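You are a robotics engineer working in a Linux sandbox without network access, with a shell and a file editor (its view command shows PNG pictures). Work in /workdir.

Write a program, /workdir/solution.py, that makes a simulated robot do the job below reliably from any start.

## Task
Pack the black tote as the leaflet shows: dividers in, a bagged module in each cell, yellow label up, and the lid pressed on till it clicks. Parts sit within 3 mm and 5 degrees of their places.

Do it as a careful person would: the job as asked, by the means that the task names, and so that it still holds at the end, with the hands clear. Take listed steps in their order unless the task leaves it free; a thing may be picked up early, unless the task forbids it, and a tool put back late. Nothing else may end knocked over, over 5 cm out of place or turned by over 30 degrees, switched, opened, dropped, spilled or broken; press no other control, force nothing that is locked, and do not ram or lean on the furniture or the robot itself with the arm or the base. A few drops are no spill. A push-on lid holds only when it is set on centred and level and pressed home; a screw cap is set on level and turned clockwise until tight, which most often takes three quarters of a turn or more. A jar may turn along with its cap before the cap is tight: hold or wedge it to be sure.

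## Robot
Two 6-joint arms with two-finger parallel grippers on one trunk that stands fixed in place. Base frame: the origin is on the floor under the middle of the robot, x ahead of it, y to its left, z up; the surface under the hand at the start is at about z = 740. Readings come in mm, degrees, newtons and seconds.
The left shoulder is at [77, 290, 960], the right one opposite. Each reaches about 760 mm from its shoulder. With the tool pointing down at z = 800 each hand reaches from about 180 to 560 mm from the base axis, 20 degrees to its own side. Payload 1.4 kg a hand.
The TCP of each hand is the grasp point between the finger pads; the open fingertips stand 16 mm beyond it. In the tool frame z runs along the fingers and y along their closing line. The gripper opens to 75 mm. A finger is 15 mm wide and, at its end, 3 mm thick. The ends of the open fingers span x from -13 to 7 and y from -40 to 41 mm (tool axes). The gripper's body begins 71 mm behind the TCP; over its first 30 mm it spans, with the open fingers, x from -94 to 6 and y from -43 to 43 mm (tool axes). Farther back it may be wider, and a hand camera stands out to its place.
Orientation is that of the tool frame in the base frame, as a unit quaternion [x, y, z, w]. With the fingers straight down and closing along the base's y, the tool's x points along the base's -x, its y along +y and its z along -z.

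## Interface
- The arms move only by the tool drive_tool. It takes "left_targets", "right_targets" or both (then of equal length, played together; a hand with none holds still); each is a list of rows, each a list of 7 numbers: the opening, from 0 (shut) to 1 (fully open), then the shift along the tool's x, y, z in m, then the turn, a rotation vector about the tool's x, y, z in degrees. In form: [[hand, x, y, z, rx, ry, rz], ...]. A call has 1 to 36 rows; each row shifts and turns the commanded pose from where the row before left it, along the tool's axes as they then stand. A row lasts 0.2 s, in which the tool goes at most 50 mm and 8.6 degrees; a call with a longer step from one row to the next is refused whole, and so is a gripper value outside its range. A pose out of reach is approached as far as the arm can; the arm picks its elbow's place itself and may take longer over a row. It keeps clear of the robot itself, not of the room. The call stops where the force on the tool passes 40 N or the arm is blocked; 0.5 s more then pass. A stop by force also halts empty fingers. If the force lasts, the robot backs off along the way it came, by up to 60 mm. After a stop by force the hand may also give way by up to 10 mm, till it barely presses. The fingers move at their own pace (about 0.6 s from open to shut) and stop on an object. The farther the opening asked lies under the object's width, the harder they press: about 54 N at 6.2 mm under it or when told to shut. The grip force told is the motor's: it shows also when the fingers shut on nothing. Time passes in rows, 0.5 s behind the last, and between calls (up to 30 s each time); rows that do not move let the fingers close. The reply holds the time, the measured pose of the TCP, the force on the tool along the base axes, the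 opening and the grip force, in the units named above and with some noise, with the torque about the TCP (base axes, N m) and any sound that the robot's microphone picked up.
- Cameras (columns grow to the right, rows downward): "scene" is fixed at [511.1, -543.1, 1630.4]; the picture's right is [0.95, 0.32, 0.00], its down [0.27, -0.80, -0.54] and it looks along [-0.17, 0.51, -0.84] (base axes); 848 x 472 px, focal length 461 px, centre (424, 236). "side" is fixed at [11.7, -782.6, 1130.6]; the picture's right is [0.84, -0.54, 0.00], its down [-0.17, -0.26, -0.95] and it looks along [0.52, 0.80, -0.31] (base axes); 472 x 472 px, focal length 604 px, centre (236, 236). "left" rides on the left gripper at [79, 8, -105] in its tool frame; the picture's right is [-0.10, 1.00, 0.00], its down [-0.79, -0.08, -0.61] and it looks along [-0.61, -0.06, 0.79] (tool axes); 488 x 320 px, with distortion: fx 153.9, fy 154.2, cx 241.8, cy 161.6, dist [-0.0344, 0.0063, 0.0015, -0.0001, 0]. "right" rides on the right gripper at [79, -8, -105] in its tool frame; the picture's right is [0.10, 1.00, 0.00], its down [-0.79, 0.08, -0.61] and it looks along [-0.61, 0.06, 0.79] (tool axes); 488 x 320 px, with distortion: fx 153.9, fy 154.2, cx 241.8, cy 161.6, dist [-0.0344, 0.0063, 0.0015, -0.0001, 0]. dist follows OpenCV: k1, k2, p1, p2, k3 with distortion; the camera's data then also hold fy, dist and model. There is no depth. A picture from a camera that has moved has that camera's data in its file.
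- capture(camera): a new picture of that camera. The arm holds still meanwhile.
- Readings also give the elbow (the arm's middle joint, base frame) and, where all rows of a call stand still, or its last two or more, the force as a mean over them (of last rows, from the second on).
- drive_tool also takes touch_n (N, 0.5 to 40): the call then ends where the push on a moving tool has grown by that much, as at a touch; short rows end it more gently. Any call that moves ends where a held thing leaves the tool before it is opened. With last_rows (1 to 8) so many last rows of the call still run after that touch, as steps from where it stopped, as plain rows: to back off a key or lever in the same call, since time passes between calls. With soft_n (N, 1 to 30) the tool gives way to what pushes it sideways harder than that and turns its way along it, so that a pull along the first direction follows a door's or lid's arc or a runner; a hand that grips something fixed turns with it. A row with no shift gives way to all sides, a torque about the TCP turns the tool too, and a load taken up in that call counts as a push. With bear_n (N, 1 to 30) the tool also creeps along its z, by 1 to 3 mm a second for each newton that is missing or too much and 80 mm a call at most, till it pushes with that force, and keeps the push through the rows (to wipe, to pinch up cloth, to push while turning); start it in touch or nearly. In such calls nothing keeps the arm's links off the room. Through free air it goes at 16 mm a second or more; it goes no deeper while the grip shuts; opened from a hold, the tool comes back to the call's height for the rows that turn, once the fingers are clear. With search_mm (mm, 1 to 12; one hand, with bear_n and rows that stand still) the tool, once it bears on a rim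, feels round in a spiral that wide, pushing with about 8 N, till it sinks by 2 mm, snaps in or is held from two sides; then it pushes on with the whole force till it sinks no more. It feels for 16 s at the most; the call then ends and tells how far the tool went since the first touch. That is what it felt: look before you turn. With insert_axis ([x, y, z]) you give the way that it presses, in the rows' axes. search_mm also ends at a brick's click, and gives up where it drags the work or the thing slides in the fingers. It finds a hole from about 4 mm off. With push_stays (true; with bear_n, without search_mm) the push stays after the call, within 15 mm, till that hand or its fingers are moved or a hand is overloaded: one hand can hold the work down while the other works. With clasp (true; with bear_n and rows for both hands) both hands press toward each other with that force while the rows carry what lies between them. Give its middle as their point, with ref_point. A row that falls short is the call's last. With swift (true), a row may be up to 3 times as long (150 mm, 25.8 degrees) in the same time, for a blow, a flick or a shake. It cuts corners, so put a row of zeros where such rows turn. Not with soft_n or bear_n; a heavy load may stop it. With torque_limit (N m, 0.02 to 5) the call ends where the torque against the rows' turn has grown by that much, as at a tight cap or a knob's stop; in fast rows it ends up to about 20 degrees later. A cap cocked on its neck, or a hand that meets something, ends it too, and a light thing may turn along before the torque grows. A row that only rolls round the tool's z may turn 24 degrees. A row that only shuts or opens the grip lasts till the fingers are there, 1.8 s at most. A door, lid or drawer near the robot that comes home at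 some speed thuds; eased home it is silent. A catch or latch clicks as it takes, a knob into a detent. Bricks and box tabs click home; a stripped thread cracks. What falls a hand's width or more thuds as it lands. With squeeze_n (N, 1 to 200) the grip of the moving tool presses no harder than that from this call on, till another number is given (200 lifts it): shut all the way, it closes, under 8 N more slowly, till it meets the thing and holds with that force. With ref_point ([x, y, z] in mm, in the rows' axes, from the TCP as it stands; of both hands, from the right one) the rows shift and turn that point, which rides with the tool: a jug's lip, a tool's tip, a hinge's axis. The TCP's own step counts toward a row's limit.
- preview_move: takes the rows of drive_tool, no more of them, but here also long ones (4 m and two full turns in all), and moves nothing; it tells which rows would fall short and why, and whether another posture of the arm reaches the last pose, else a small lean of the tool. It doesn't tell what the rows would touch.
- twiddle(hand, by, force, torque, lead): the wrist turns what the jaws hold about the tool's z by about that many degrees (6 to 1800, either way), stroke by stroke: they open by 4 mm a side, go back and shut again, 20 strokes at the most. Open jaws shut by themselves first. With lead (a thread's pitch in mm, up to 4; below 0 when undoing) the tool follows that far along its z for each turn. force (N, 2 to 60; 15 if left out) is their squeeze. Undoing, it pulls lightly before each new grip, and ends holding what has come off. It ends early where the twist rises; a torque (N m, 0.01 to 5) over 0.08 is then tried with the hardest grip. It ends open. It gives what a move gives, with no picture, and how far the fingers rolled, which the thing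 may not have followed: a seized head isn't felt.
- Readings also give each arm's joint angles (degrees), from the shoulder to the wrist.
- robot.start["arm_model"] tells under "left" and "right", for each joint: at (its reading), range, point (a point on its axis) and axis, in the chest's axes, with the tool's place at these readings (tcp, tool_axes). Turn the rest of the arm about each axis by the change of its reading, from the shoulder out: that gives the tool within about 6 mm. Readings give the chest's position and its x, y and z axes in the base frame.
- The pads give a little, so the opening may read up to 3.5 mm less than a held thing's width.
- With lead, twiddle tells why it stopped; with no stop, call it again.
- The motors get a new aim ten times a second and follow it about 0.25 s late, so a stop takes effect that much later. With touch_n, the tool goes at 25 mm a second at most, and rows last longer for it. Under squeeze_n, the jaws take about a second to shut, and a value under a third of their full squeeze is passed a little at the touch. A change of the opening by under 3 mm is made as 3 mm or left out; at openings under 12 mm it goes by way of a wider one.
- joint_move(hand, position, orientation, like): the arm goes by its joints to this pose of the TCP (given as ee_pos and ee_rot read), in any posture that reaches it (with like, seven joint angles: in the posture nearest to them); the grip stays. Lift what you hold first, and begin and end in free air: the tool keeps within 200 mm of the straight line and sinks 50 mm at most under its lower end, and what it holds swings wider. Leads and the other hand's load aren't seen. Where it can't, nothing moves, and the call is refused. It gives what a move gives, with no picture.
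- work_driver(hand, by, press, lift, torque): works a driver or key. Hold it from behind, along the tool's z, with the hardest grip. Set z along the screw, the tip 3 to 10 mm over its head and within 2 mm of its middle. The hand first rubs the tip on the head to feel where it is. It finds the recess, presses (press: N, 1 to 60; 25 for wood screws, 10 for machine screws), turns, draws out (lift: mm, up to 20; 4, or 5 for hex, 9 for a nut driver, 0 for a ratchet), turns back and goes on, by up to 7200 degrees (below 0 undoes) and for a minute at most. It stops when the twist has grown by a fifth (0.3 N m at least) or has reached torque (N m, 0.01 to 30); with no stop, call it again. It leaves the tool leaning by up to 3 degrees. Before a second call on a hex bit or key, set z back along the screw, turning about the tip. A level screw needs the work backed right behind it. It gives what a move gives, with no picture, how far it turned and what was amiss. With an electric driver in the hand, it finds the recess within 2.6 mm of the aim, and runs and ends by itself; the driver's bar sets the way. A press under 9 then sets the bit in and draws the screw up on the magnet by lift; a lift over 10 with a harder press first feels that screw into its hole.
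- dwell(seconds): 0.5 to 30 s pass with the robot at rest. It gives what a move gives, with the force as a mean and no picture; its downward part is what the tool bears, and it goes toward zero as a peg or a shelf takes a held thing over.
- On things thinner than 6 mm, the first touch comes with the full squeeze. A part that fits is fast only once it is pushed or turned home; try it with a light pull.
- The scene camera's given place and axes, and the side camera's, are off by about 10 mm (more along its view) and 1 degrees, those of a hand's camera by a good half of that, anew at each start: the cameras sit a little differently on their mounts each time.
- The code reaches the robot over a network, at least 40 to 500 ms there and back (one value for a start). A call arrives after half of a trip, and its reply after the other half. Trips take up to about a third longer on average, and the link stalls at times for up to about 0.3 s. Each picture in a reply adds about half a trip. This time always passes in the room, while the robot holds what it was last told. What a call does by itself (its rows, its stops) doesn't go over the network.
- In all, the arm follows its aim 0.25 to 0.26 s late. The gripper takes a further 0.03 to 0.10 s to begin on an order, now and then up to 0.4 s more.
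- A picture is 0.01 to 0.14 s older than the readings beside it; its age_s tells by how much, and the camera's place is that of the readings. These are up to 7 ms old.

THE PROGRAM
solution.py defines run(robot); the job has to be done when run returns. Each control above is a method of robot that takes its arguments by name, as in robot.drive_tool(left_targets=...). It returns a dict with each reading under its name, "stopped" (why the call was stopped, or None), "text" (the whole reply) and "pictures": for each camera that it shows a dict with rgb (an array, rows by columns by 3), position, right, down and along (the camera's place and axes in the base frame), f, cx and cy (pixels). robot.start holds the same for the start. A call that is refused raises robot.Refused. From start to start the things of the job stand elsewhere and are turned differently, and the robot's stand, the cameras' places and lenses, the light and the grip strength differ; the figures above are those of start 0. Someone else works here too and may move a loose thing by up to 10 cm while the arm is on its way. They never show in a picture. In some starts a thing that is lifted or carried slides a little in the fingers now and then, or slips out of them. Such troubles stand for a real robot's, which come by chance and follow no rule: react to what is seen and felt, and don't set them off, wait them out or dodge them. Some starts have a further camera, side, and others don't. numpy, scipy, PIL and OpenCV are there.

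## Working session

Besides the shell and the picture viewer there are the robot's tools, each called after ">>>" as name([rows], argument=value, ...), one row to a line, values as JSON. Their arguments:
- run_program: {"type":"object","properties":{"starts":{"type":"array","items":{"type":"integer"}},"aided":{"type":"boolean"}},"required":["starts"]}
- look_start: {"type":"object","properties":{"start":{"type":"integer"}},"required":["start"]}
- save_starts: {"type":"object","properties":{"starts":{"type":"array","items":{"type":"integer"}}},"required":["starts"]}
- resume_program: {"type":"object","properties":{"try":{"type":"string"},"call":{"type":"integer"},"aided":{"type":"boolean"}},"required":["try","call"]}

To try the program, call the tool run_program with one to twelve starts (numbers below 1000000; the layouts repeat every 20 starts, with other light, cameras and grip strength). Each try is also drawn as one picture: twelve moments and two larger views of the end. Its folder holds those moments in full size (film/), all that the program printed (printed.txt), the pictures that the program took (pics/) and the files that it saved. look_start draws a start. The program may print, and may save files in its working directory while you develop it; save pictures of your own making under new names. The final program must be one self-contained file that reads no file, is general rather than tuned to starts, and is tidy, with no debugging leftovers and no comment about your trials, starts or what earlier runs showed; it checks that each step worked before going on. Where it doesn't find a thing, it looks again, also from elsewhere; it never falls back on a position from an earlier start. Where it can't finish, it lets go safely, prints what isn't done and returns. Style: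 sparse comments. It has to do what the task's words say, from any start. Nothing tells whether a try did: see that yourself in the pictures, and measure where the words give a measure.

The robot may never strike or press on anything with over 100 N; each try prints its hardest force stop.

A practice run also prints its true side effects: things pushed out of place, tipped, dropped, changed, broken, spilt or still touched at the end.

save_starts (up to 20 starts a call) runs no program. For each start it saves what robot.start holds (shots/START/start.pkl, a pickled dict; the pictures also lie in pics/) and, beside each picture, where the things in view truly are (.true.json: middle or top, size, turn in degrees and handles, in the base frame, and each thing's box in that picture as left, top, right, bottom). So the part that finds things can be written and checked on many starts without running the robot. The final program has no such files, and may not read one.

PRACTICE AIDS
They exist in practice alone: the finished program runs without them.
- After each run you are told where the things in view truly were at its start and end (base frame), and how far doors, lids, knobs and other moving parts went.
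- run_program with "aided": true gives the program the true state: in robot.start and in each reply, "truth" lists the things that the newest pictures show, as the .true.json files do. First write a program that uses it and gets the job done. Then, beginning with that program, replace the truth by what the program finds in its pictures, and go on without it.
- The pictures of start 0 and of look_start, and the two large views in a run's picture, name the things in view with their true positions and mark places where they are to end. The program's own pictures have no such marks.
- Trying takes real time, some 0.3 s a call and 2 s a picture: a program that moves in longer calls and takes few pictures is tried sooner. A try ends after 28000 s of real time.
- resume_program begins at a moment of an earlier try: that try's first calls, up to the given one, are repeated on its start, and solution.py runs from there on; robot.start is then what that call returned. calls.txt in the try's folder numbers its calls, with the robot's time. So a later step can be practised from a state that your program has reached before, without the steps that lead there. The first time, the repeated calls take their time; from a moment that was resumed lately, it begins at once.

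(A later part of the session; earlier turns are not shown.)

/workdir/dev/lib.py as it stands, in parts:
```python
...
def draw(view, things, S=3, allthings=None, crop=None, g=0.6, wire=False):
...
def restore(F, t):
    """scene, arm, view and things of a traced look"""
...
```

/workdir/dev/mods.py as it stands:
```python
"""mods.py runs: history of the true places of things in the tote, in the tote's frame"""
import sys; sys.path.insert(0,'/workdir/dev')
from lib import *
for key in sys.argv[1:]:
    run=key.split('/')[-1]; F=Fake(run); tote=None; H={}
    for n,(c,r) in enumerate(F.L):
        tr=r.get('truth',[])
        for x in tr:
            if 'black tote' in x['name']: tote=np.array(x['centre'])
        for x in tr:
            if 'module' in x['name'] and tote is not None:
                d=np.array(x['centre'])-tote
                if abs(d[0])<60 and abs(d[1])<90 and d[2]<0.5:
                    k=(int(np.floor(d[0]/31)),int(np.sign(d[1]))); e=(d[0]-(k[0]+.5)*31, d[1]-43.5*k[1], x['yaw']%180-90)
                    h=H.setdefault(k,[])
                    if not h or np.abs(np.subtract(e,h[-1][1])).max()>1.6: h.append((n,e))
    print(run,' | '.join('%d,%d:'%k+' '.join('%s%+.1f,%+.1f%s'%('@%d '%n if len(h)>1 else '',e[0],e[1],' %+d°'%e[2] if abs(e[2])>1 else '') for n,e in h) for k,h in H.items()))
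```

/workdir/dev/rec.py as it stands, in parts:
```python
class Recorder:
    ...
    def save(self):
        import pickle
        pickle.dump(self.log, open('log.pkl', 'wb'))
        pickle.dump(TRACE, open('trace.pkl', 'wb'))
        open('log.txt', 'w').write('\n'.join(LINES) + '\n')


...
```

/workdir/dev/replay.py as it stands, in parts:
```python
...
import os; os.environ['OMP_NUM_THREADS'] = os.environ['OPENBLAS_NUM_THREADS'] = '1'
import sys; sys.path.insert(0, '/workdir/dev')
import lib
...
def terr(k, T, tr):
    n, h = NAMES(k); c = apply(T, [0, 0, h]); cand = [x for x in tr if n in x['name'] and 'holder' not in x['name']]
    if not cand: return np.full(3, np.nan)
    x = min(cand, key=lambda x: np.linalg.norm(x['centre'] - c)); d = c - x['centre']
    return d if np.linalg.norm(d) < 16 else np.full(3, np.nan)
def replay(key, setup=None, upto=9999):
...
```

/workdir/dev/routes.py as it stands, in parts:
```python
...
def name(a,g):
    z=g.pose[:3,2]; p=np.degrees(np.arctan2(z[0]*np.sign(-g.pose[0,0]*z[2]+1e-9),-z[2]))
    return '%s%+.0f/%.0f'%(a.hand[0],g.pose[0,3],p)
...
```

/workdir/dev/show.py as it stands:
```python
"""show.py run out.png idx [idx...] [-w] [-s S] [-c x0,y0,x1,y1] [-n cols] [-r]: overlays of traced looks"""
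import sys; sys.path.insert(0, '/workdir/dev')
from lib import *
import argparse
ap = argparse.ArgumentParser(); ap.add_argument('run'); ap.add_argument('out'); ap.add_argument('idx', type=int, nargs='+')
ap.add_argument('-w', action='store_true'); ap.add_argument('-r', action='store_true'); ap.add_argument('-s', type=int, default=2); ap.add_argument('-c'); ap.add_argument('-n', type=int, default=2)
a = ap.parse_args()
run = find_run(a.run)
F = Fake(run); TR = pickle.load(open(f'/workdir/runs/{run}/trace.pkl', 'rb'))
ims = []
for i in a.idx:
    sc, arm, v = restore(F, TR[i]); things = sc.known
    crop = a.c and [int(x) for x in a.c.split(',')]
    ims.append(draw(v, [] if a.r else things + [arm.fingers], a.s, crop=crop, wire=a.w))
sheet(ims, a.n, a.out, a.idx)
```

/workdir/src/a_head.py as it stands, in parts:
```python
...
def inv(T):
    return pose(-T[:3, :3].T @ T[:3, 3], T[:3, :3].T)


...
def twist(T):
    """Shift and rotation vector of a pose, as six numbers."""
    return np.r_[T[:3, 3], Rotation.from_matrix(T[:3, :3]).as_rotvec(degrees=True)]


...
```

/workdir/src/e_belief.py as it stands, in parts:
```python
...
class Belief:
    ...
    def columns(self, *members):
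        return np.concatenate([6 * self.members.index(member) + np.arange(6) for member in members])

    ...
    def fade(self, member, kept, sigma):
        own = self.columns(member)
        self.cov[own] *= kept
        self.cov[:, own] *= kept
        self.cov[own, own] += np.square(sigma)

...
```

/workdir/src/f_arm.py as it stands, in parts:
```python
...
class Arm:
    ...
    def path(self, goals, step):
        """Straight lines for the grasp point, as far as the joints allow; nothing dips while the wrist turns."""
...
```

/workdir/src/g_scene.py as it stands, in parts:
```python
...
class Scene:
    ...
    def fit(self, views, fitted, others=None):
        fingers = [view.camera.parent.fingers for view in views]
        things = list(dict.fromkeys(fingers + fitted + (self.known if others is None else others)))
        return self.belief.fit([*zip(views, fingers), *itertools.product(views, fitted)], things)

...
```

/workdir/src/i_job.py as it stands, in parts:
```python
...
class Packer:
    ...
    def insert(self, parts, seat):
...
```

>>> run_program(starts=[17,34,26,104], aided=true)

```text
start 17: the program ran to its end; ended at 428 s after 243 calls; force stops 0; side effects: none; picture: runs/017_start17/film.png
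truly, at the start (base frame, mm): short divider middle [488.0, 210.0, 772.0], turned -82.0 degrees; long divider middle [527.0, 216.0, 772.0], turned -82.0 degrees; long divider middle [562.0, 221.0, 772.0], turned -82.0 degrees; long divider middle [598.0, 227.0, 772.0], turned -82.0 degrees; bagged module middle [482.0, -366.0, 774.0], turned -79.0 degrees; bagged module middle [535.0, -356.0, 774.0], turned -79.0 degrees; bagged module middle [588.0, -346.0, 774.0], turned -79.0 degrees; bagged module middle [641.0, -336.0, 774.0], turned -79.0 degrees; bagged module middle [501.0, -468.0, 774.0], turned -79.0 degrees; bagged module middle [554.0, -458.0, 774.0], turned -79.0 degrees; bagged module middle [608.0, -448.0, 774.0], turned -79.0 degrees; bagged module middle [661.0, -438.0, 774.0], turned -79.0 degrees; blue lid middle [396.0, -69.0, 758.0], turned -83.0 degrees; scrap tray middle [495.0, 600.0, 754.0], turned -93.0 degrees; divider holder middle [543.0, 219.0, 751.0], turned -82.0 degrees; bag holder middle [571.0, -402.0, 747.0], turned -79.0 degrees
truly, at the end (base frame, mm): short divider middle [579.0, -71.0, 773.0], turned 0.0 degrees; long divider middle [527.0, 216.0, 772.0], turned -82.0 degrees; long divider middle [610.0, -70.0, 773.0], turned -90.0 degrees; long divider middle [598.0, 227.0, 772.0], turned -82.0 degrees; bagged module middle [482.0, -366.0, 774.0], turned -79.0 degrees; bagged module middle [535.0, -356.0, 774.0], turned -79.0 degrees; bagged module middle [588.0, -346.0, 774.0], turned -79.0 degrees; bagged module middle [641.0, -336.0, 774.0], turned -79.0 degrees; bagged module middle [501.0, -468.0, 774.0], turned -79.0 degrees; bagged module middle [554.0, -458.0, 774.0], turned -79.0 degrees; bagged module middle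 [608.0, -448.0, 774.0], turned -79.0 degrees; bagged module middle [661.0, -438.0, 774.0], turned -79.0 degrees; blue lid middle [396.0, -69.0, 758.0], turned -83.0 degrees; divider holder middle [543.0, 219.0, 751.0], turned -82.0 degrees; black tote middle [579.0, -70.0, 777.0], turned -90.0 degrees; bag holder middle [571.0, -402.0, 747.0], turned -79.0 degrees
the short divider is not where it was; trying again
the short divider and the tote are not seen together; trying again
the long divider is not where it was; trying again
the long divider is not where it was; trying again
Trouble('the long divider is lost')

start 34: the program ran to its end; ended at 1336 s after 936 calls; force stops 0; side effects: none; picture: runs/017_start34/film.png
truly, at the start (base frame, mm): short divider middle [432.0, 97.0, 772.0], turned -80.0 degrees; long divider middle [470.0, 104.0, 772.0], turned -80.0 degrees; long divider middle [506.0, 110.0, 772.0], turned -80.0 degrees; long divider middle [541.0, 116.0, 772.0], turned -80.0 degrees; bagged module middle [332.0, -310.0, 774.0], turned -88.0 degrees; bagged module middle [386.0, -308.0, 774.0], turned -88.0 degrees; bagged module middle [440.0, -306.0, 774.0], turned -88.0 degrees; bagged module middle [494.0, -303.0, 774.0], turned -88.0 degrees; bagged module middle [336.0, -414.0, 774.0], turned -88.0 degrees; bagged module middle [390.0, -412.0, 774.0], turned -88.0 degrees; bagged module middle [444.0, -409.0, 774.0], turned -88.0 degrees; bagged module middle [498.0, -407.0, 774.0], turned -88.0 degrees; blue lid middle [357.0, -89.0, 758.0], turned -90.0 degrees; bag holder middle [415.0, -359.0, 747.0], turned -88.0 degrees; scrap tray middle [445.0, 550.0, 754.0], turned -93.0 degrees; black tote middle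 [530.0, -120.0, 777.0], turned -90.0 degrees
truly, at the end (base frame, mm): short divider middle [529.0, -119.0, 773.0], turned 180.0 degrees; long divider middle [560.0, -119.0, 773.0], turned -90.0 degrees; long divider middle [529.0, -119.0, 773.0], turned -90.0 degrees; long divider middle [499.0, -120.0, 773.0], turned -90.0 degrees; bagged module middle [545.0, -163.0, 776.0], turned -90.0 degrees; bagged module middle [482.0, -75.0, 776.0], turned -90.0 degrees; bagged module middle [513.0, -75.0, 776.0], turned -90.0 degrees; bagged module middle [543.0, -74.0, 776.0], turned -90.0 degrees; bagged module middle [484.0, -160.0, 776.0], turned -90.0 degrees; bagged module middle [514.0, -161.0, 776.0], turned -90.0 degrees; bagged module middle [574.0, -76.0, 776.0], turned -90.0 degrees; bagged module middle [575.0, -163.0, 776.0], turned -90.0 degrees; blue lid middle [529.0, -119.0, 821.0], turned -90.0 degrees; bag holder middle [415.0, -359.0, 747.0], turned -88.0 degrees; scrap tray middle [445.0, 550.0, 754.0], turned -93.0 degrees

start 26: the program ran to its end; ended at 1384 s after 928 calls; force stops 0; side effects: none; picture: runs/017_start26/film.png
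truly, at the start (base frame, mm): short divider middle [435.0, 367.0, 772.0], turned -100.0 degrees; long divider middle [473.0, 360.0, 772.0], turned -100.0 degrees; long divider middle [509.0, 354.0, 772.0], turned -100.0 degrees; long divider middle [544.0, 347.0, 772.0], turned -100.0 degrees; bagged module middle [461.0, -236.0, 774.0], turned -101.0 degrees; bagged module middle [514.0, -246.0, 774.0], turned -101.0 degrees; bagged module middle [567.0, -257.0, 774.0], turned -101.0 degrees; bagged module middle [620.0, -268.0, 774.0], turned -101.0 degrees; bagged module middle [441.0, -337.0, 774.0], turned -101.0 degrees; bagged module middle [494.0, -348.0, 774.0], turned -101.0 degrees; bagged module middle [546.0, -359.0, 774.0], turned -101.0 degrees; bagged module middle [599.0, -370.0, 774.0], turned -101.0 degrees; blue lid middle [340.0, 31.0, 758.0], turned -88.0 degrees; divider holder middle [490.0, 357.0, 751.0], turned -100.0 degrees; black tote middle [530.0, 30.0, 777.0], turned -90.0 degrees; bag holder middle [530.0, -303.0, 747.0], turned -101.0 degrees
truly, at the end (base frame, mm): short divider middle [530.0, 29.0, 773.0], turned 0.0 degrees; long divider middle [530.0, 30.0, 773.0], turned -90.0 degrees; long divider middle [561.0, 30.0, 773.0], turned -90.0 degrees; long divider middle [499.0, 29.0, 773.0], turned -90.0 degrees; bagged module middle [578.0, 79.0, 776.0], turned -91.0 degrees; bagged module middle [544.0, 75.0, 776.0], turned -90.0 degrees; bagged module middle [513.0, 74.0, 776.0], turned -91.0 degrees; bagged module middle [575.0, -12.0, 776.0], turned -90.0 degrees; bagged module middle [484.0, 75.0, 776.0], turned 89.0 degrees; bagged module middle [546.0, -16.0, 776.0], turned -90.0 degrees; bagged module middle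 [515.0, -16.0, 776.0], turned -91.0 degrees; bagged module middle [483.0, -15.0, 776.0], turned 90.0 degrees; blue lid middle [530.0, 29.0, 821.0], turned -90.0 degrees; divider holder middle [490.0, 357.0, 751.0], turned -100.0 degrees; bag holder middle [530.0, -303.0, 747.0], turned -101.0 degrees; scrap tray middle [445.0, 700.0, 754.0], turned -93.0 degrees

start 104: the program ran to its end; ended at 1510 s after 838 calls; force stops 0; side effects: none; picture: runs/017_start104/film.png
truly, at the start (base frame, mm): short divider middle [243.0, 187.0, 772.0], turned -82.0 degrees; long divider middle [282.0, 192.0, 772.0], turned -82.0 degrees; long divider middle [318.0, 197.0, 772.0], turned -82.0 degrees; long divider middle [353.0, 202.0, 772.0], turned -82.0 degrees; bagged module middle [337.0, -261.0, 774.0], turned -85.0 degrees; bagged module middle [391.0, -257.0, 774.0], turned -85.0 degrees; bagged module middle [445.0, -252.0, 774.0], turned -85.0 degrees; bagged module middle [499.0, -248.0, 774.0], turned -85.0 degrees; bagged module middle [345.0, -365.0, 774.0], turned -85.0 degrees; bagged module middle [399.0, -360.0, 774.0], turned -85.0 degrees; bagged module middle [453.0, -356.0, 774.0], turned -85.0 degrees; bagged module middle [507.0, -352.0, 774.0], turned -85.0 degrees; blue lid middle [306.0, -68.0, 758.0], turned -91.0 degrees; divider holder middle [299.0, 195.0, 751.0], turned -82.0 degrees; bag holder middle [422.0, -306.0, 747.0], turned -85.0 degrees; black tote middle [480.0, -20.0, 777.0], turned -90.0 degrees
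truly, at the end (base frame, mm): short divider middle [479.0, -21.0, 773.0], turned 0.0 degrees; long divider middle [448.0, -21.0, 773.0], turned -90.0 degrees; long divider middle [479.0, -21.0, 773.0], turned -90.0 degrees; long divider middle [511.0, -21.0, 773.0], turned -90.0 degrees; bagged module middle [526.0, 23.0, 776.0], turned -90.0 degrees; bagged module middle [432.0, 25.0, 776.0], turned -90.0 degrees; bagged module middle [465.0, 24.0, 776.0], turned -90.0 degrees; bagged module middle [495.0, 23.0, 776.0], turned -90.0 degrees; bagged module middle [434.0, -63.0, 776.0], turned -90.0 degrees; bagged module middle [463.0, -63.0, 776.0], turned -90.0 degrees; bagged module middle [495.0, -63.0, 776.0], turned -90.0 degrees; bagged module middle [525.0, -65.0, 776.0], turned -91.0 degrees; blue lid middle [479.0, -21.0, 821.0], turned -90.0 degrees; bag holder middle [422.0, -306.0, 747.0], turned -85.0 degrees; divider holder middle [299.0, 195.0, 751.0], turned -82.0 degrees; scrap tray middle [395.0, 650.0, 754.0], turned -93.0 degrees
```

```bash
cd /workdir && grep -v "  cen\|  low" runs/017_start17/log.txt | cut -c1-220 | head -90
```

```text
p-1 fingers (162,168) [-2.3 1.0 -18.8 -0.1 -0.1 -0.0]
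p-1 fingers (173,180) [3.6 -0.6 -9.5 -0.2 -0.0 0.0]
p0 search nest 0.73 1.00 [583.4 -62.2 772.7]
p1 search lid 0.85 1.00 [398.9 -65.7 755.2]
p1 align [4.1 3.8 0.6] [-0.9 0.9 0.0] 0.79 114
p2 search bag holder 0.71 1.00 [569.8 -398.6 774.0]
p2 align [15.4 9.6 4.0] [0.2 0.0 -0.9] 0.70 167
p3 search divider holder 0.63 1.00 [543.2 221.3 770.6]
p3 plan short divider 2.80 (left,[0.0 0.0 49.4],[0.0 -50.0 0.0])
p3 align [7.6 5.5 2.2] [-0.5 0.0 1.6] 0.20 388
p3 align [15.8 11.4 4.3] [-0.2 0.0 0.8] 0.20 388
p3 doubt ((295,647),(291,642))
p4 at part (40,79) [492.1 212.0 746.0]
p4 align [14.2 10.7 4.3] [0.0 0.3 0.0] 0.16 348
p4 doubt ((150,594),(147,589))
p5 at part (21,59) [491.8 212.2 746.0]
p5 SETBACK the short divider is not where it was
p6 search divider holder 0.63 1.00 [545.8 219.2 770.6]
p6 plan short divider 3.04 (left,[0.0 0.0 49.4],[0.0 -50.0 0.0])
p6 align [5.0 3.2 1.9] [-0.7 0.0 0.0] 0.19 386
p6 align [14.4 10.3 4.1] [-0.7 0.0 0.9] 0.19 386
p6 doubt ((290,651),(277,645))
p7 at part (34,84) [492.0 211.1 746.0]
p7 align [14.6 10.8 4.4] [0.2 0.0 0.0] 0.17 356
p7 doubt ((180,605),(193,608))
p8 at part (33,67) [492.3 211.2 746.0]
p8 gripped 2.20 58.70 [-0.8 -0.6 0.1] [-0.7 0.0 0.8 0.1 0.2 0.1]
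p8 align [5.2 3.7 2.5] [0.7 0.0 1.4] 0.41 247
p8 slid [-3.6 0.0 0.0 0.0 0.1 -0.1] (67,84) (74,89)
p10 held (74,89) (188,219) off [-6.0 4.3 86.4 0.5 -0.3 -0.4]
p12 held (58,78) (201,276) off [-0.0 -0.6 64.8 -0.0 0.2 -0.0]
p12 align [11.5 9.3 6.5] [0.3 0.4 0.5] 0.42 314
p12 doubt ((264,506),(302,515))
p14 held (31,56) (158,337) off [0.6 -0.0 39.4 -0.3 -0.2 0.1]
p14 align [11.1 9.0 6.2] [0.3 0.0 0.0] 0.47 319
p14 doubt ((266,516),(298,508))
p16 held (29,59) (162,328) off [-1.1 0.1 40.6 -0.1 0.1 0.1]
p16 SETBACK the short divider and the tote are not seen together
p17 search nest 0.81 1.00 [580.1 -71.1 772.7]
p17 plan short divider 0.80 (left,[2.2 0.0 49.6],[-0.0 -50.2 0.2])
p19 held (57,82) (193,211) off [1.4 4.2 90.6 0.1 -0.4 0.9]
p21 held (52,76) (200,272) off [-0.3 -0.0 66.3 -0.1 0.0 -0.1]
p21 align [11.2 9.1 6.4] [0.3 0.0 0.0] 0.45 317
p21 doubt ((290,513),(313,512))
p23 held (28,58) (163,328) off [-1.2 0.1 37.1 -0.0 0.1 0.0]
p23 align [10.8 8.9 6.2] [0.3 0.0 0.0] 0.48 320
p23 doubt ((301,521),(328,520))
p25 held (28,61) (165,324) off [-2.4 1.4 39.0 0.3 0.5 -0.0]
p25 release True 748.00 [0.3 -0.2 0.6 -0.2 -0.2 -0.0] [0.9 -0.8 0.6] 17.07
p25 opened 11.20 [0.5 0.3 -1.0 -0.0 -0.1 -0.0]
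p25 align [11.4 9.2 6.3] [0.0 0.0 0.0] 0.53 321
p25 doubt ((329,553),(322,554))
p27 PLACED short divider (64,80) [-0.0 -0.1 -0.1 0.2 -0.1 -0.0]
p27 SNAP 103 184.00
p27 plan long divider 31.66 (left,[-28.0 0.0 51.3],[0.0 -20.0 0.0]) (right,[28.0 -0.0 46.6],[98.0 -0.0 151.0])
p28 at part (109,115) [563.2 220.7 746.0]
p29 at part (114,116) [563.1 220.7 746.0]
p29 gripped 1.90 59.20 [1.5 -1.0 0.7] [0.3 0.2 0.7 0.0 0.1 -0.0]
p29 plan long divider 30.73 (left,[-28.0 0.0 52.1],[0.0 -20.1 0.0]) (right,[28.0 -0.0 46.6],[98.0 -0.0 151.0])
p29 slid [-0.6 -0.0 -5.4 0.1 2.1 0.1] (62,92) (65,87)
p31 meet 80 False (65,87) [2.5 0.0 85.9 -0.5 -2.1 -1.5]
p33 meet 35 False (60,83) [1.8 -3.1 39.8 -0.1 0.1 0.3]
p35 meet 0 False (60,84) [3.2 -3.6 2.8 0.4 0.4 0.2]
p35 gripped 1.90 58.60 [0.5 1.0 -0.3] [0.8 0.2 0.2 0.0 -0.2 -0.1]
p35 slid [3.4 -0.0 2.6 0.0 -3.7 0.1] (27,41) (28,31)
p36 plan long divider 42.16 (right,[27.7 -0.1 43.2],[102.5 -0.1 147.7]) (left,[0.0 0.0 2.0],[0.0 180.0 0.0]) (right,[-28.0 0.0 46.6],[98.0 -0.0 151.0])
p38 meet 80 False (62,71) [3.3 0.1 85.8 -0.4 1.1 -0.8]
p40 meet 35 False (67,75) [-1.2 -3.0 36.5 0.4 -0.1 0.2]
p40 slid [0.2 0.0 4.5 -0.0 6.9 0.1] (59,66) (60,64)
p42 meet 0 False (60,64) [0.4 -1.5 6.1 0.2 6.6 0.5]
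p42 gripped 2.20 59.00 [-0.1 -0.4 0.5] [0.1 -0.6 -0.4 -0.1 -0.0 0.2]
p42 slid [-7.0 0.0 -3.7 0.0 1.5 0.2] (37,42) (37,39)
p43 plan long divider 30.70 (left,[6.6 -0.0 6.2],[0.5 178.7 -0.0]) (right,[28.0 -0.0 46.6],[98.0 -0.0 151.0])
p45 meet 80 False (43,49) [7.7 0.5 83.2 0.0 1.2 0.8]
p47 meet 35 False (31,34) [1.6 1.3 37.8 -0.3 0.3 -0.4]
p47 slid [4.8 -0.0 -2.7 -0.0 -7.1 0.0] (23,26) (28,29)
p49 meet 0 False (28,29) [0.4 0.0 2.4 0.0 7.2 -0.4]
p49 gripped 1.90 59.00 [0.1 0.1 1.8] [0.5 1.5 -0.8 -0.2 -0.2 0.1]
p49 slid [-3.9 0.0 15.7 -0.0 10.0 -0.1] (45,53) (46,52)
p50 plan long divider 14.95 (right,[25.1 0.1 35.9],[-84.3 -0.1 -159.0])
p50 align [3.8 2.4 1.4] [-0.9 0.0 0.0] 0.58 203
p50 slid [1.7 -0.0 -13.5 0.0 -9.6 -0.1] (50,170) (131,169)
p52 held (131,169) (211,224) off [6.3 0.2 68.6 4.6 -9.9 -0.4]
p54 held (138,169) (195,231) off [1.7 -1.0 68.0 2.3 -0.1 0.1]
p54 align [12.5 9.1 5.5] [-0.3 0.0 0.0] 0.43 180
p54 doubt ((147,252),(143,252))
p56 held (130,167) (187,229) off [1.6 -2.9 63.8 1.1 0.1 -0.2]
p58 held (143,172) (196,228) off [1.3 -0.1 73.7 2.6 0.3 0.1]
p60 held (143,172) (198,228) off [1.3 -1.0 73.0 2.2 0.3 -0.0]
p62 held (141,170) (199,228) off [0.2 -1.3 75.1 2.2 0.0 0.4]
```

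```bash
cd /workdir && python3 dev/mods.py runs/017_start{34,26,104}; python3 dev/drops.py runs/017_start{34,26,104} -v; grep "meet\|plan long\|SETBACK\|TEXT" runs/017_start34/log.txt | cut -c1-200
```

```text
017_start34 1,1:-1.5,-0.5 | 0,1:-1.5,+1.5 | -1,1:-0.5,+0.5 | -2,1:-0.5,+0.5 | 1,-1:-0.5,-0.5 | 0,-1:+0.5,-1.5 | -1,-1:+0.5,+0.5 | -2,-1:+1.5,+2.5
017_start26 1,1:+0.5,+5.5 | 0,1:-2.5,+1.5 | -1,1:-2.5,+0.5 | -2,1:-0.5,+1.5 | 1,-1:-1.5,+2.5 | 0,-1:+0.5,-1.5 | -1,-1:+0.5,-1.5 | -2,-1:-0.5,-1.5
017_start104 1,1:+0.5,+0.5 | 0,1:+0.5,-0.5 | -1,1:+1.5,+1.5 | -2,1:-0.5,+2.5 | 1,-1:-0.5,-0.5 | 0,-1:+0.5,+1.5 | -1,-1:-0.5,+1.5 | -2,-1:+1.5,+1.5
start34 86 r [46.5 43.5] esterr [0.5 0.6] at release [-1.5 -0.5] h 30.0 tilt 0.0 drop [0. 0.] end [-1.5 -0.5] end esterr [ 0.  -0.3] (99, 112)
start34 106 r [15.5 43.5] esterr [-0.5 -0.4] at release [-0.5  0.5] h 17.0 tilt 3.0 drop [-1.  1.] end [-1.5  1.5] end esterr [0.2 0.9] (93, 110)
start34 124 r [-15.5  43.5] esterr [0.1 0.2] at release [-0.5  0.5] h 17.0 tilt 0.0 drop [0. 0.] end [-0.5  0.5] end esterr [-0.6  0.4] (89, 103)
start34 152 r [-46.5  43.5] esterr [-0.3  0.5] at release [-0.5  0.5] h 25.0 tilt 0.0 drop [0. 0.] end [-0.5  0.5] end esterr [-0.1  0.9] (78, 82)
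start34 166 r [ 46.5 -43.5] esterr [ 0.2 -0.1] at release [-1.5 -0.5] h 30.0 tilt 0.0 drop [1. 0.] end [-0.5 -0.5] end esterr [-1.  -0.3] (95, 120)
start34 182 r [ 15.5 -43.5] esterr [-1.   0.1] at release [ 0.5 -0.5] h 19.0 tilt 1.0 drop [ 0. -1.] end [ 0.5 -1.5] end esterr [-0.4  0.1] (86, 99)
start34 194 r [-15.5 -43.5] esterr [-0.2 -0.4] at release [0.5 0.5] h 17.0 tilt 1.0 drop [0. 0.] end [0.5 0.5] end esterr [-0.4 -0.2] (71, 96)
start34 218 r [-46.5 -43.5] esterr [-0.4 -0.1] at release [1.5 1.5] h 30.0 tilt 0.0 drop [0. 1.] end [1.5 2.5] end esterr [ 0.  -0.5] (72, 72)
start26 63 l [46.5 43.5] esterr [ 0.4 -1.1] at release [-0.5  1.5] h 24.0 tilt 4.0 drop [1. 4.] end [0.5 5.5] end esterr [ 2.3 -0.2] (18, 40)
start26 83 r [15.5 43.5] esterr [ 0.9 -0.6] at release [-2.5  1.5] h 18.0 tilt 1.0 drop [0. 0.] end [-2.5  1.5] end esterr [ 0.8 -0.7] (45, 66)
start26 107 r [-15.5  43.5] esterr [0.7 0.1] at release [-2.5  0.5] h 17.0 tilt 0.0 drop [0. 0.] end [-2.5  0.5] end esterr [ 0.8 -0.4] (58, 76)
start26 133 r [-46.5  43.5] esterr [ 0. -0.] at release [-0.5  0.5] h 28.0 tilt 1.0 drop [0. 1.] end [-0.5  1.5] end esterr [0.2 1.2] (73, 82)
start26 153 r [ 46.5 -43.5] esterr [ 0.5 -0.7] at release [-1.5  1.5] h 29.0 tilt 1.0 drop [0. 1.] end [-1.5  2.5] end esterr [0.3 0.6] (61, 77)
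start26 177 r [ 15.5 -43.5] esterr [-0.8  1.6] at release [ 0.5 -0.5] h 19.0 tilt 3.0 drop [ 0. -1.] end [ 0.5 -1.5] end esterr [-0.3 -0.9] (83, 116)
start26 203 r [-15.5 -43.5] esterr [-0.1 -0.7] at release [ 0.5 -1.5] h 16.0 tilt 1.0 drop [0. 0.] end [ 0.5 -1.5] end esterr [ 0.  -0.5] (73, 102)
start26 225 r [-46.5 -43.5] esterr [-0.3 -0.8] at release [-0.5 -2.5] h 30.0 tilt 5.0 drop [0. 1.] end [-0.5 -1.5] end esterr [0.2 0.1] (36, 53)
start104 62 l [46.5 43.5] esterr [-1.1  0.8] at release [0.5 0.5] h 31.0 tilt 0.0 drop [0. 0.] end [0.5 0.5] end esterr [-0.9  1.3] (102, 117)
start104 80 r [15.5 43.5] esterr [0.1 0.5] at release [ 0.5 -0.5] h 18.0 tilt 0.0 drop [0. 0.] end [ 0.5 -0.5] end esterr [0.3 1.9] (88, 109)
start104 100 r [-15.5  43.5] esterr [-0.3  0. ] at release [1.5 1.5] h 18.0 tilt 0.0 drop [0. 0.] end [1.5 1.5] end esterr [ 0.3 -2.4] (67, 105)
start104 118 r [-46.5  43.5] esterr [ 0.4 -0.5] at release [-0.5  1.5] h 25.0 tilt 1.0 drop [0. 1.] end [-0.5  2.5] end esterr [-0.   1.3] (62, 72)
start104 130 r [ 46.5 -43.5] esterr [-0.2  0.4] at release [-0.5 -0.5] h 27.0 tilt 0.0 drop [0. 0.] end [-0.5 -0.5] end esterr [-0.1  0.6] (93, 117)
start104 150 r [ 15.5 -43.5] esterr [-0.1 -0.6] at release [0.5 1.5] h 20.0 tilt 0.0 drop [0. 0.] end [0.5 1.5] end esterr [-0.3  0.3] (60, 82)
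start104 172 r [-15.5 -43.5] esterr [-0. -1.] at release [-0.5  1.5] h 17.0 tilt 0.0 drop [0. 0.] end [-0.5  1.5] end esterr [-0.2  0.2] (51, 77)
start104 192 r [-46.5 -43.5] esterr [-0.2 -0.2] at release [1.5 0.5] h 27.0 tilt 1.0 drop [0. 1.] end [1.5 1.5] end esterr [-0.4  0.3] (59, 78)
inner 12 (outward +) esterr, at release, drop, end, end esterr
 mean [-0.12  0.06  0.    0.25 -0.08  0.25 -0.08  0.5   0.03  0.05 17.75] 
 std  [0.51 0.67 1.19 1.01 0.28 0.43 1.26 1.15 0.46 1.03 1.09]
outer 12 (outward +) esterr, at release, drop, end, end esterr
 mean [ 0.09  0.14 -0.5   0.33  0.17  0.17 -0.33  0.5   0.05  0.3  28.  ] 
 std  [0.46 0.56 0.91 1.14 0.37 1.34 0.9  2.12 0.78 0.72 2.27]
p19 plan long divider 2.74 (right,[28.0 0.0 50.1],[0.0 20.0 0.0])
p37 plan long divider 19.58 (left,[-87.4 -0.0 38.0],[-83.1 -0.0 159.7]) (right,[28.0 -0.0 51.3],[31.3 -0.0 177.3])
p39 plan long divider 16.62 (left,[-87.4 -0.0 42.6],[-83.9 -0.0 159.2]) (right,[28.0 -0.0 51.3],[31.3 -0.0 177.3])
p41 meet 80 False (205,244) [-3.0 4.7 84.2 -0.2 -0.4 -1.1]
p43 meet 35 False (225,262) [2.3 -2.5 35.3 0.3 0.4 0.1]
p45 meet 0 False (204,253) [3.0 -3.2 0.4 0.6 0.3 0.4]
p46 plan long divider 0.00 (right,[29.5 0.3 58.6],[-33.5 -0.3 -176.7])
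p62 plan long divider 2.98 (left,[-45.0 0.0 50.3],[0.0 -43.0 0.0])
p246    TEXT 926 heard: snap
```

```bash
cd /workdir && awk '/^p6[4-9] |^p7[0-9] |^p8[0-5] /' runs/017_start26/log.txt | cut -c1-200 | tail -62; python3 dev/show.py 017_start17 tmp/a.png 4 5 13 14
```

```text
p69   cen [0.3 0.1 0.0 0.1 -0.1 -0.2]
p71 held (103,123) (215,228) off [0.5 -1.0 72.2 -0.1 -0.1 -0.0]
p71   cen [-0.5 1.0 0.0 0.1 0.1 0.0]
p71   low [1.7 -2.6 61.5 -0.5 -0.2 -0.1] [7.8 4.2 -0.1] -4.14
p71   low [-0.7 0.1 62.6 0.2 0.2 -0.0] [4.8 1.5 0.1] 2.97
p71   low [-0.8 0.4 56.8 0.2 0.2 -0.0] [1.2 0.7 0.8] 3.44
p71   low [-0.7 0.5 52.1 0.3 0.1 -0.1] [0.7 -0.4 -0.1] 4.75
p71   low [-0.7 0.1 44.9 0.2 0.2 -0.0] [0.3 -0.8 0.5] 3.97
p71   low [-1.0 0.8 41.7 0.4 0.2 -0.0] [0.1 0.1 0.4] 5.90
p71   low [-0.9 -0.8 38.0 0.1 0.0 0.1] [-5.5 -3.1 0.0] 3.64
p71 align [3.5 2.5 1.2] [0.0 0.0 0.0] 0.51 459
p71 slid [1.1 -0.0 0.1 -0.0 -0.7 0.0] (67,80) (73,83)
p73 held (73,83) (228,236) off [-0.0 -1.8 39.5 0.2 -0.5 -0.0]
p73   low [-0.2 -2.4 30.7 -0.1 -0.4 0.0] [1.7 0.1 0.6] 0.80
p73   low [-0.6 -1.7 25.5 -0.2 -0.3 0.3] [0.4 0.3 -0.6] 1.44
p73   low [-0.5 0.2 22.7 0.1 -0.2 0.1] [0.9 -0.2 1.3] 4.29
p73   low [-0.9 -0.0 16.3 0.2 -0.1 0.2] [-0.9 -0.3 0.2] 4.15
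p73   cen [0.9 0.0 -0.3 -0.2 0.1 -0.2]
p73   cen [0.3 1.3 -0.8 0.3 0.2 -0.1]
p73   cen [0.4 1.3 2.5 0.3 -0.1 0.0]
p73   cen [-0.2 0.8 1.3 0.4 -0.2 0.1]
p73   cen [0.7 -0.5 0.7 0.0 -0.2 -0.1]
p73   cen [-0.2 0.6 1.6 0.2 -0.2 -0.0]
p73 align [3.8 3.1 1.9] [-0.9 0.0 0.0] 0.31 337
p75 held (31,44) (157,236) off [0.6 -2.0 14.8 -0.4 0.0 -0.1]
p75   cen [-0.6 2.0 1.2 0.4 -0.0 0.1]
p75   cen [-0.6 2.0 1.2 0.4 -0.0 0.1]
p75   cen [-1.7 2.0 1.0 0.5 0.0 0.1]
p75   cen [-0.3 -0.6 -2.1 -0.1 -0.2 0.1]
p75   cen [-1.7 -1.5 -0.9 -0.1 0.1 0.2]
p75   cen [-1.2 -0.9 -0.9 -0.2 0.2 0.2]
p75   cen [0.3 0.3 -1.3 -0.1 -0.1 -0.2]
p77 held (37,53) (188,241) off [-0.2 -1.2 18.4 0.1 0.1 0.0]
p77   cen [0.2 1.2 -2.4 -0.1 -0.1 -0.0]
p77   cen [0.2 1.2 -2.4 -0.1 -0.1 -0.0]
p77   cen [-0.0 -0.5 -1.4 -0.1 -0.0 0.1]
p77   cen [0.4 0.4 -0.5 -0.0 -0.1 0.1]
p77   cen [0.2 0.2 -0.5 -0.0 -0.1 0.1]
p79 held (38,50) (167,224) off [-0.2 -2.1 17.6 0.0 0.1 -0.1]
p79   cen [0.2 2.1 -1.6 -0.0 -0.1 0.1]
p79   cen [0.2 2.1 -1.6 -0.0 -0.1 0.1]
p79   cen [0.2 1.0 -0.3 0.0 -0.1 0.0]
p79   cen [0.3 0.9 -0.4 0.0 -0.1 0.0]
p79   cen [0.9 0.7 -1.3 -0.1 -0.1 0.0]
p79   cen [0.7 0.6 -1.2 -0.1 -0.1 0.0]
p79   cen [-0.7 -0.3 -0.6 -0.1 0.3 0.2]
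p81 held (41,51) (167,220) off [-1.2 -0.6 16.9 0.1 -0.2 0.0]
p81   cen [1.2 0.6 -0.9 -0.1 0.2 -0.0]
p81   cen [1.2 0.6 -0.9 -0.1 0.2 -0.0]
p81   cen [-0.9 1.2 4.0 0.2 0.3 0.1]
p81   cen [-0.7 1.9 3.6 0.3 0.1 -0.1]
p81   cen [0.9 -0.2 -2.7 -0.0 -0.0 -0.1]
p81   cen [0.7 -0.4 -2.6 -0.0 -0.0 -0.1]
p81   cen [0.3 -0.1 -1.0 -0.1 0.0 0.1]
p83 held (41,52) (177,223) off [-0.7 -1.7 18.0 -0.1 0.1 -0.1]
p83   cen [0.7 1.7 -2.0 0.1 -0.1 0.1]
p83 release True 763.00 [-0.7 -1.7 18.0 -0.1 0.1 -0.1] [2.0 1.1 -0.3] 5.00
p83 opened 25.20 [-0.7 -0.3 16.9 -0.2 0.0 -0.2]
p85 PLACED module (45,66) [-0.5 -1.6 0.0 0.1 -0.0 0.2]
p85 SNAP 342 524.10
p85 plan module 2.96 (right,[25.0 -0.0 57.3],[66.0 -0.0 167.5])
p85 align [4.4 2.8 1.5] [0.0 0.0 0.0] 0.76 405
```

View /workdir/tmp/a.png

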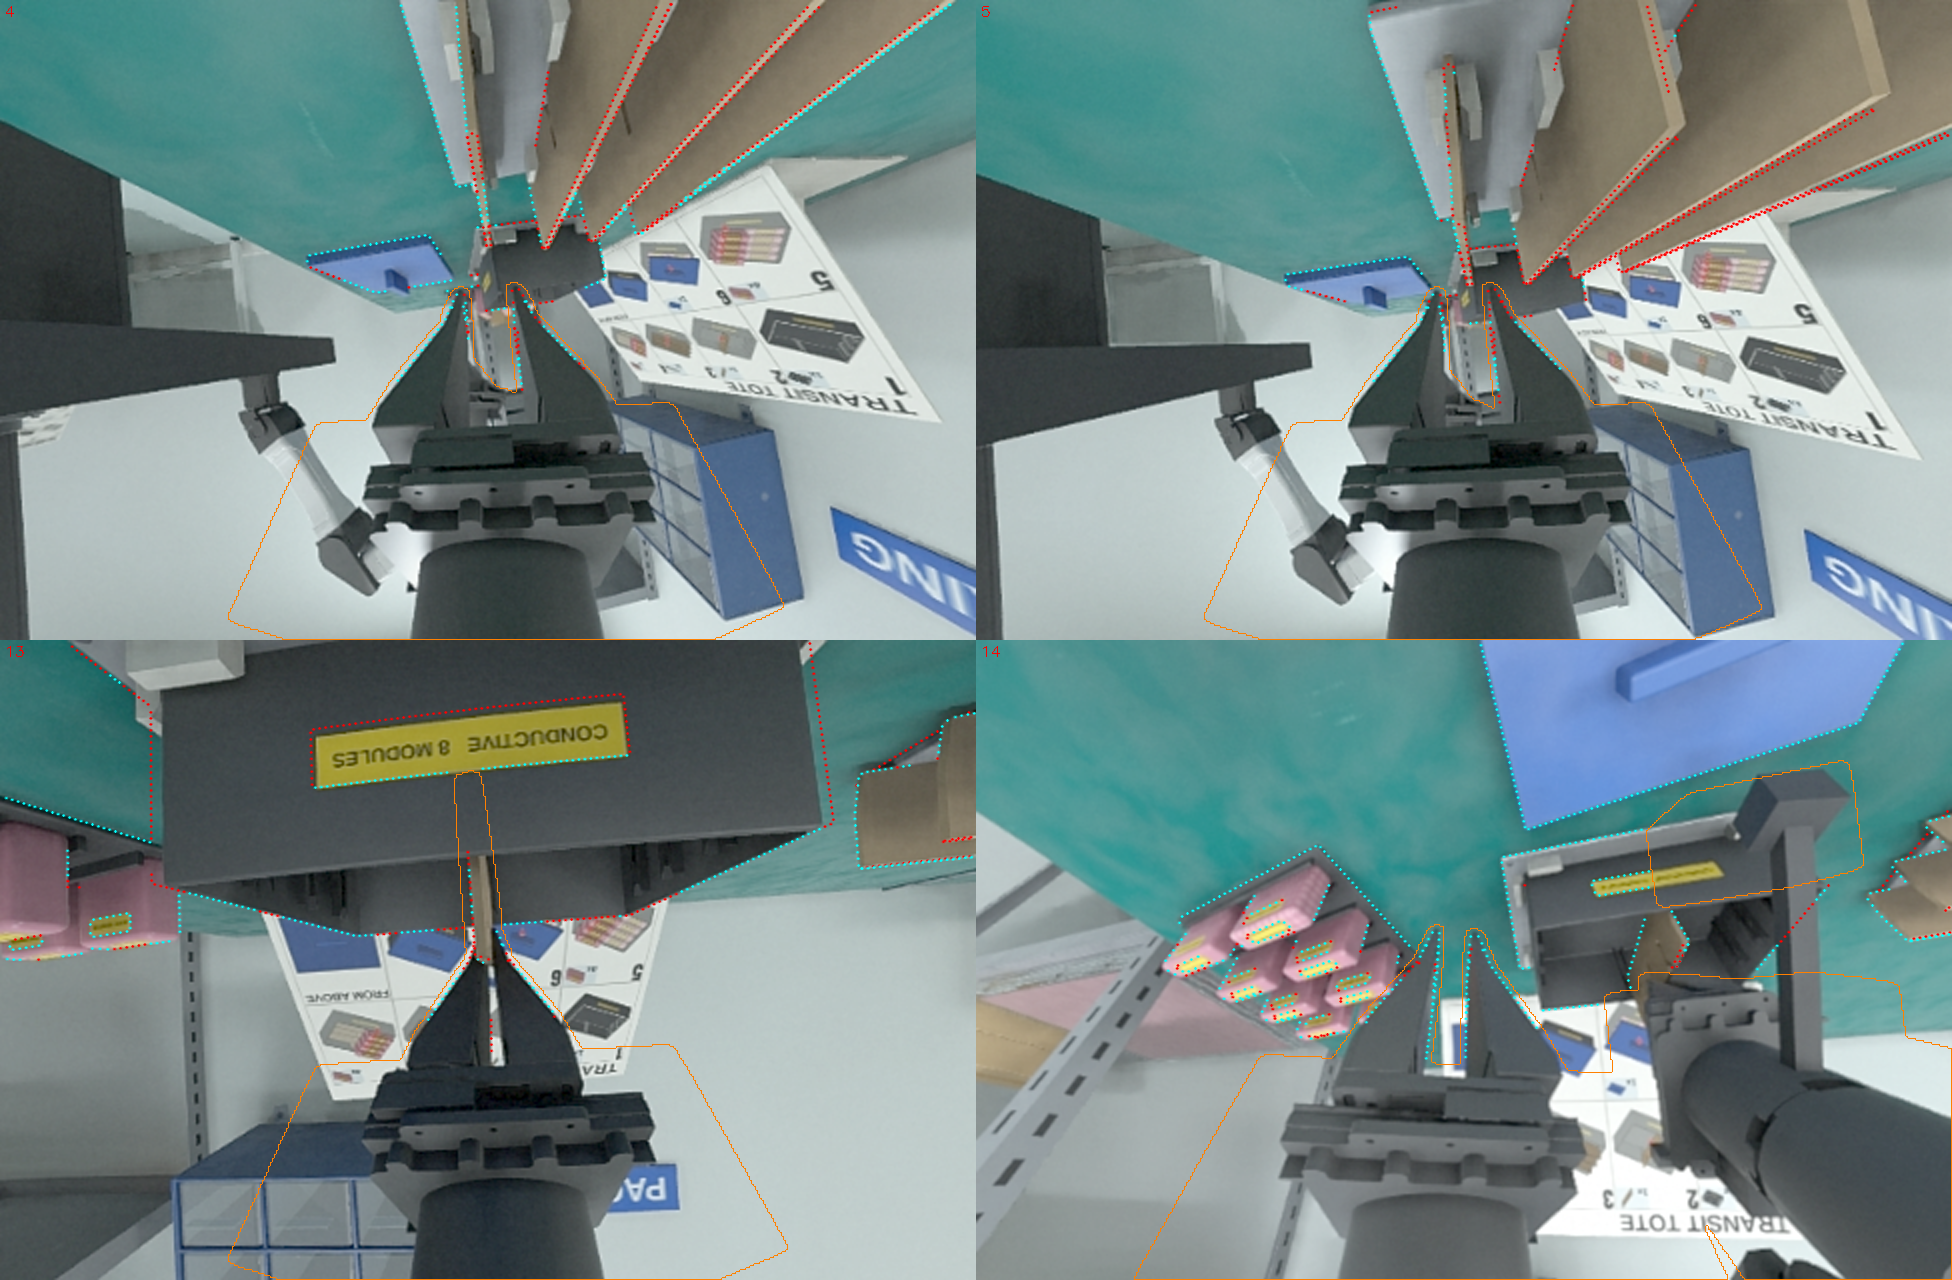

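```bash
cd /workdir && cat > tmp/t1.py <<'E'
import sys; sys.path.insert(0,'/workdir/dev')
from replay import *
for i,sc,views,found,tr in replay('017_start17',upto=14):
    a=sc.arms[0]
    if i in (4,5,14):
        v=views[0]; print(i,'view',found[v],'sag',twist(a.sag.place),'cam',twist(inv(a.mount)@a.camera.place), 'sd cam',np.sqrt(np.diag(sc.belief.cov)[sc.belief.columns(a.camera)]))
        saved=sc.belief.save(); T0=v.T
        for rep in range(3):
            sc.belief.fade(a.sag,1.0,[4,4,4,1,1,1])
            f=sc.belief.fit([(v,t) for t in sc.known if t.parent is not a],sc.known)
            print('   free',f[v],twist(inv(T0)@v.T),'base',(v.T-T0)[:3,3],[(t.name[:5],*map(int,f[t])) for t in sc.known if f[t][1]>20])
        cv2.imwrite(f'tmp/b{i}.png',draw(v,sc.known+[a.fingers],2)[...,::-1])
        sc.belief.restore(saved)
        print('   err',[(sc.all[k].name[:5],terr(k,sc.all[k].T,tr).round(1)) for k in (1,4,5,6,7)])
ims=[cv2.imread(f'tmp/b{i}.png') for i in (4,5,14)]; cv2.imwrite('tmp/a.png',np.vstack([np.hstack(ims[:2]),np.hstack([ims[2],0*ims[2]])]))
E
python3 tmp/t1.py
```

```text
4 view [254 376] sag [-0.26 -0.62 -0.73 -0.05  0.17 -0.  ] cam [ -2.46   1.08 -18.6   -0.02  -0.04  -0.04] sd cam [0.75 0.67 0.67 0.3  0.27 0.2 ]
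   free [293 643] [-0.03  0.03  1.35  0.03  0.01  0.11] base [ 0.09 -1.35 -0.05] [('lid', 40, 47), ('divid', 35, 35), ('short', 39, 79), ('long ', 21, 132), ('long ', 16, 124), ('long ', 127, 195)]
   free [293 641] [-0.01  0.08  1.68  0.04  0.02  0.14] base [ 0.12 -1.68 -0.02] [('lid', 41, 47), ('divid', 35, 35), ('short', 39, 79), ('long ', 21, 132), ('long ', 16, 122), ('long ', 126, 195)]
   free [294 643] [-0.    0.1   1.79  0.04  0.02  0.15] base [ 0.14 -1.78  0.  ] [('lid', 42, 47), ('divid', 35, 35), ('short', 38, 79), ('long ', 21, 132), ('long ', 16, 124), ('long ', 127, 195)]
   err [('tote', array([0.5, 1.1, 0. ])), ('short', array([ 2.4,  1.8, -0.1])), ('long ', array([ 2. ,  1.3, -0. ])), ('long ', array([ 2.6,  1.4, -0. ])), ('long ', array([ 2. ,  0.4, -0. ]))]
5 view [ 90 145] sag [-0.4  -0.64 -0.72 -0.05  0.16 -0.  ] cam [ -2.55   1.02 -18.51  -0.02  -0.01  -0.04] sd cam [0.71 0.66 0.66 0.3  0.26 0.2 ]
   free [153 588] [-0.01  0.92  1.4   0.07  0.03  0.3 ] base [ 0.   -1.45  0.86] [('lid', 28, 35), ('divid', 37, 39), ('short', 22, 63), ('long ', 10, 118), ('long ', 1, 136), ('long ', 50, 180)]
   free [154 588] [0.01 0.82 1.33 0.04 0.03 0.34] base [ 0.02 -1.36  0.76] [('lid', 28, 35), ('divid', 38, 39), ('short', 22, 63), ('long ', 10, 118), ('long ', 1, 136), ('long ', 50, 180)]
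   free [155 587] [0.02 0.75 1.29 0.02 0.03 0.37] base [ 0.04 -1.32  0.69] [('lid', 28, 35), ('divid', 38, 39), ('short', 22, 63), ('long ', 10, 117), ('long ', 1, 136), ('long ', 51, 180)]
   err [('tote', array([0.3, 1.2, 0. ])), ('short', array([ 2.1,  1.9, -0.1])), ('long ', array([ 1.8,  1.4, -0. ])), ('long ', array([ 2.4,  1.5, -0. ])), ('long ', array([ 1.9,  0.5, -0. ]))]
14 view [263 508] sag [ 0.58 -1.88 -1.44 -0.03 -0.03  0.36] cam [ -3.02   0.93 -18.33   0.03   0.15  -0.09] sd cam [0.41 0.52 0.56 0.25 0.16 0.13]
   free [281 511] [-1.56 -0.12 -0.31 -0.1   0.17  0.06] base [-0.41 -1.52 -0.21] [('tote', 122, 282), ('long ', 10, 22), ('long ', 63, 83), ('bag h', 25, 26), ('modul', 31, 38)]
   free [281 512] [-1.56 -0.1  -0.31 -0.09  0.17  0.06] base [-0.41 -1.53 -0.19] [('tote', 122, 282), ('long ', 10, 22), ('long ', 63, 84), ('bag h', 26, 26), ('modul', 31, 38)]
   free [281 513] [-1.49 -0.06 -0.32 -0.08  0.16  0.06] base [-0.41 -1.46 -0.15] [('tote', 122, 282), ('long ', 10, 22), ('long ', 63, 84), ('bag h', 25, 26), ('modul', 31, 38)]
   err [('tote', array([0.4, 0.2, 0. ])), ('short', array([0. , 0.3, 0.5])), ('long ', array([ 2.3,  1.1, -0. ])), ('long ', array([ 3.2,  0.9, -0. ])), ('long ', array([2.9, 0.3, 0. ]))]
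```

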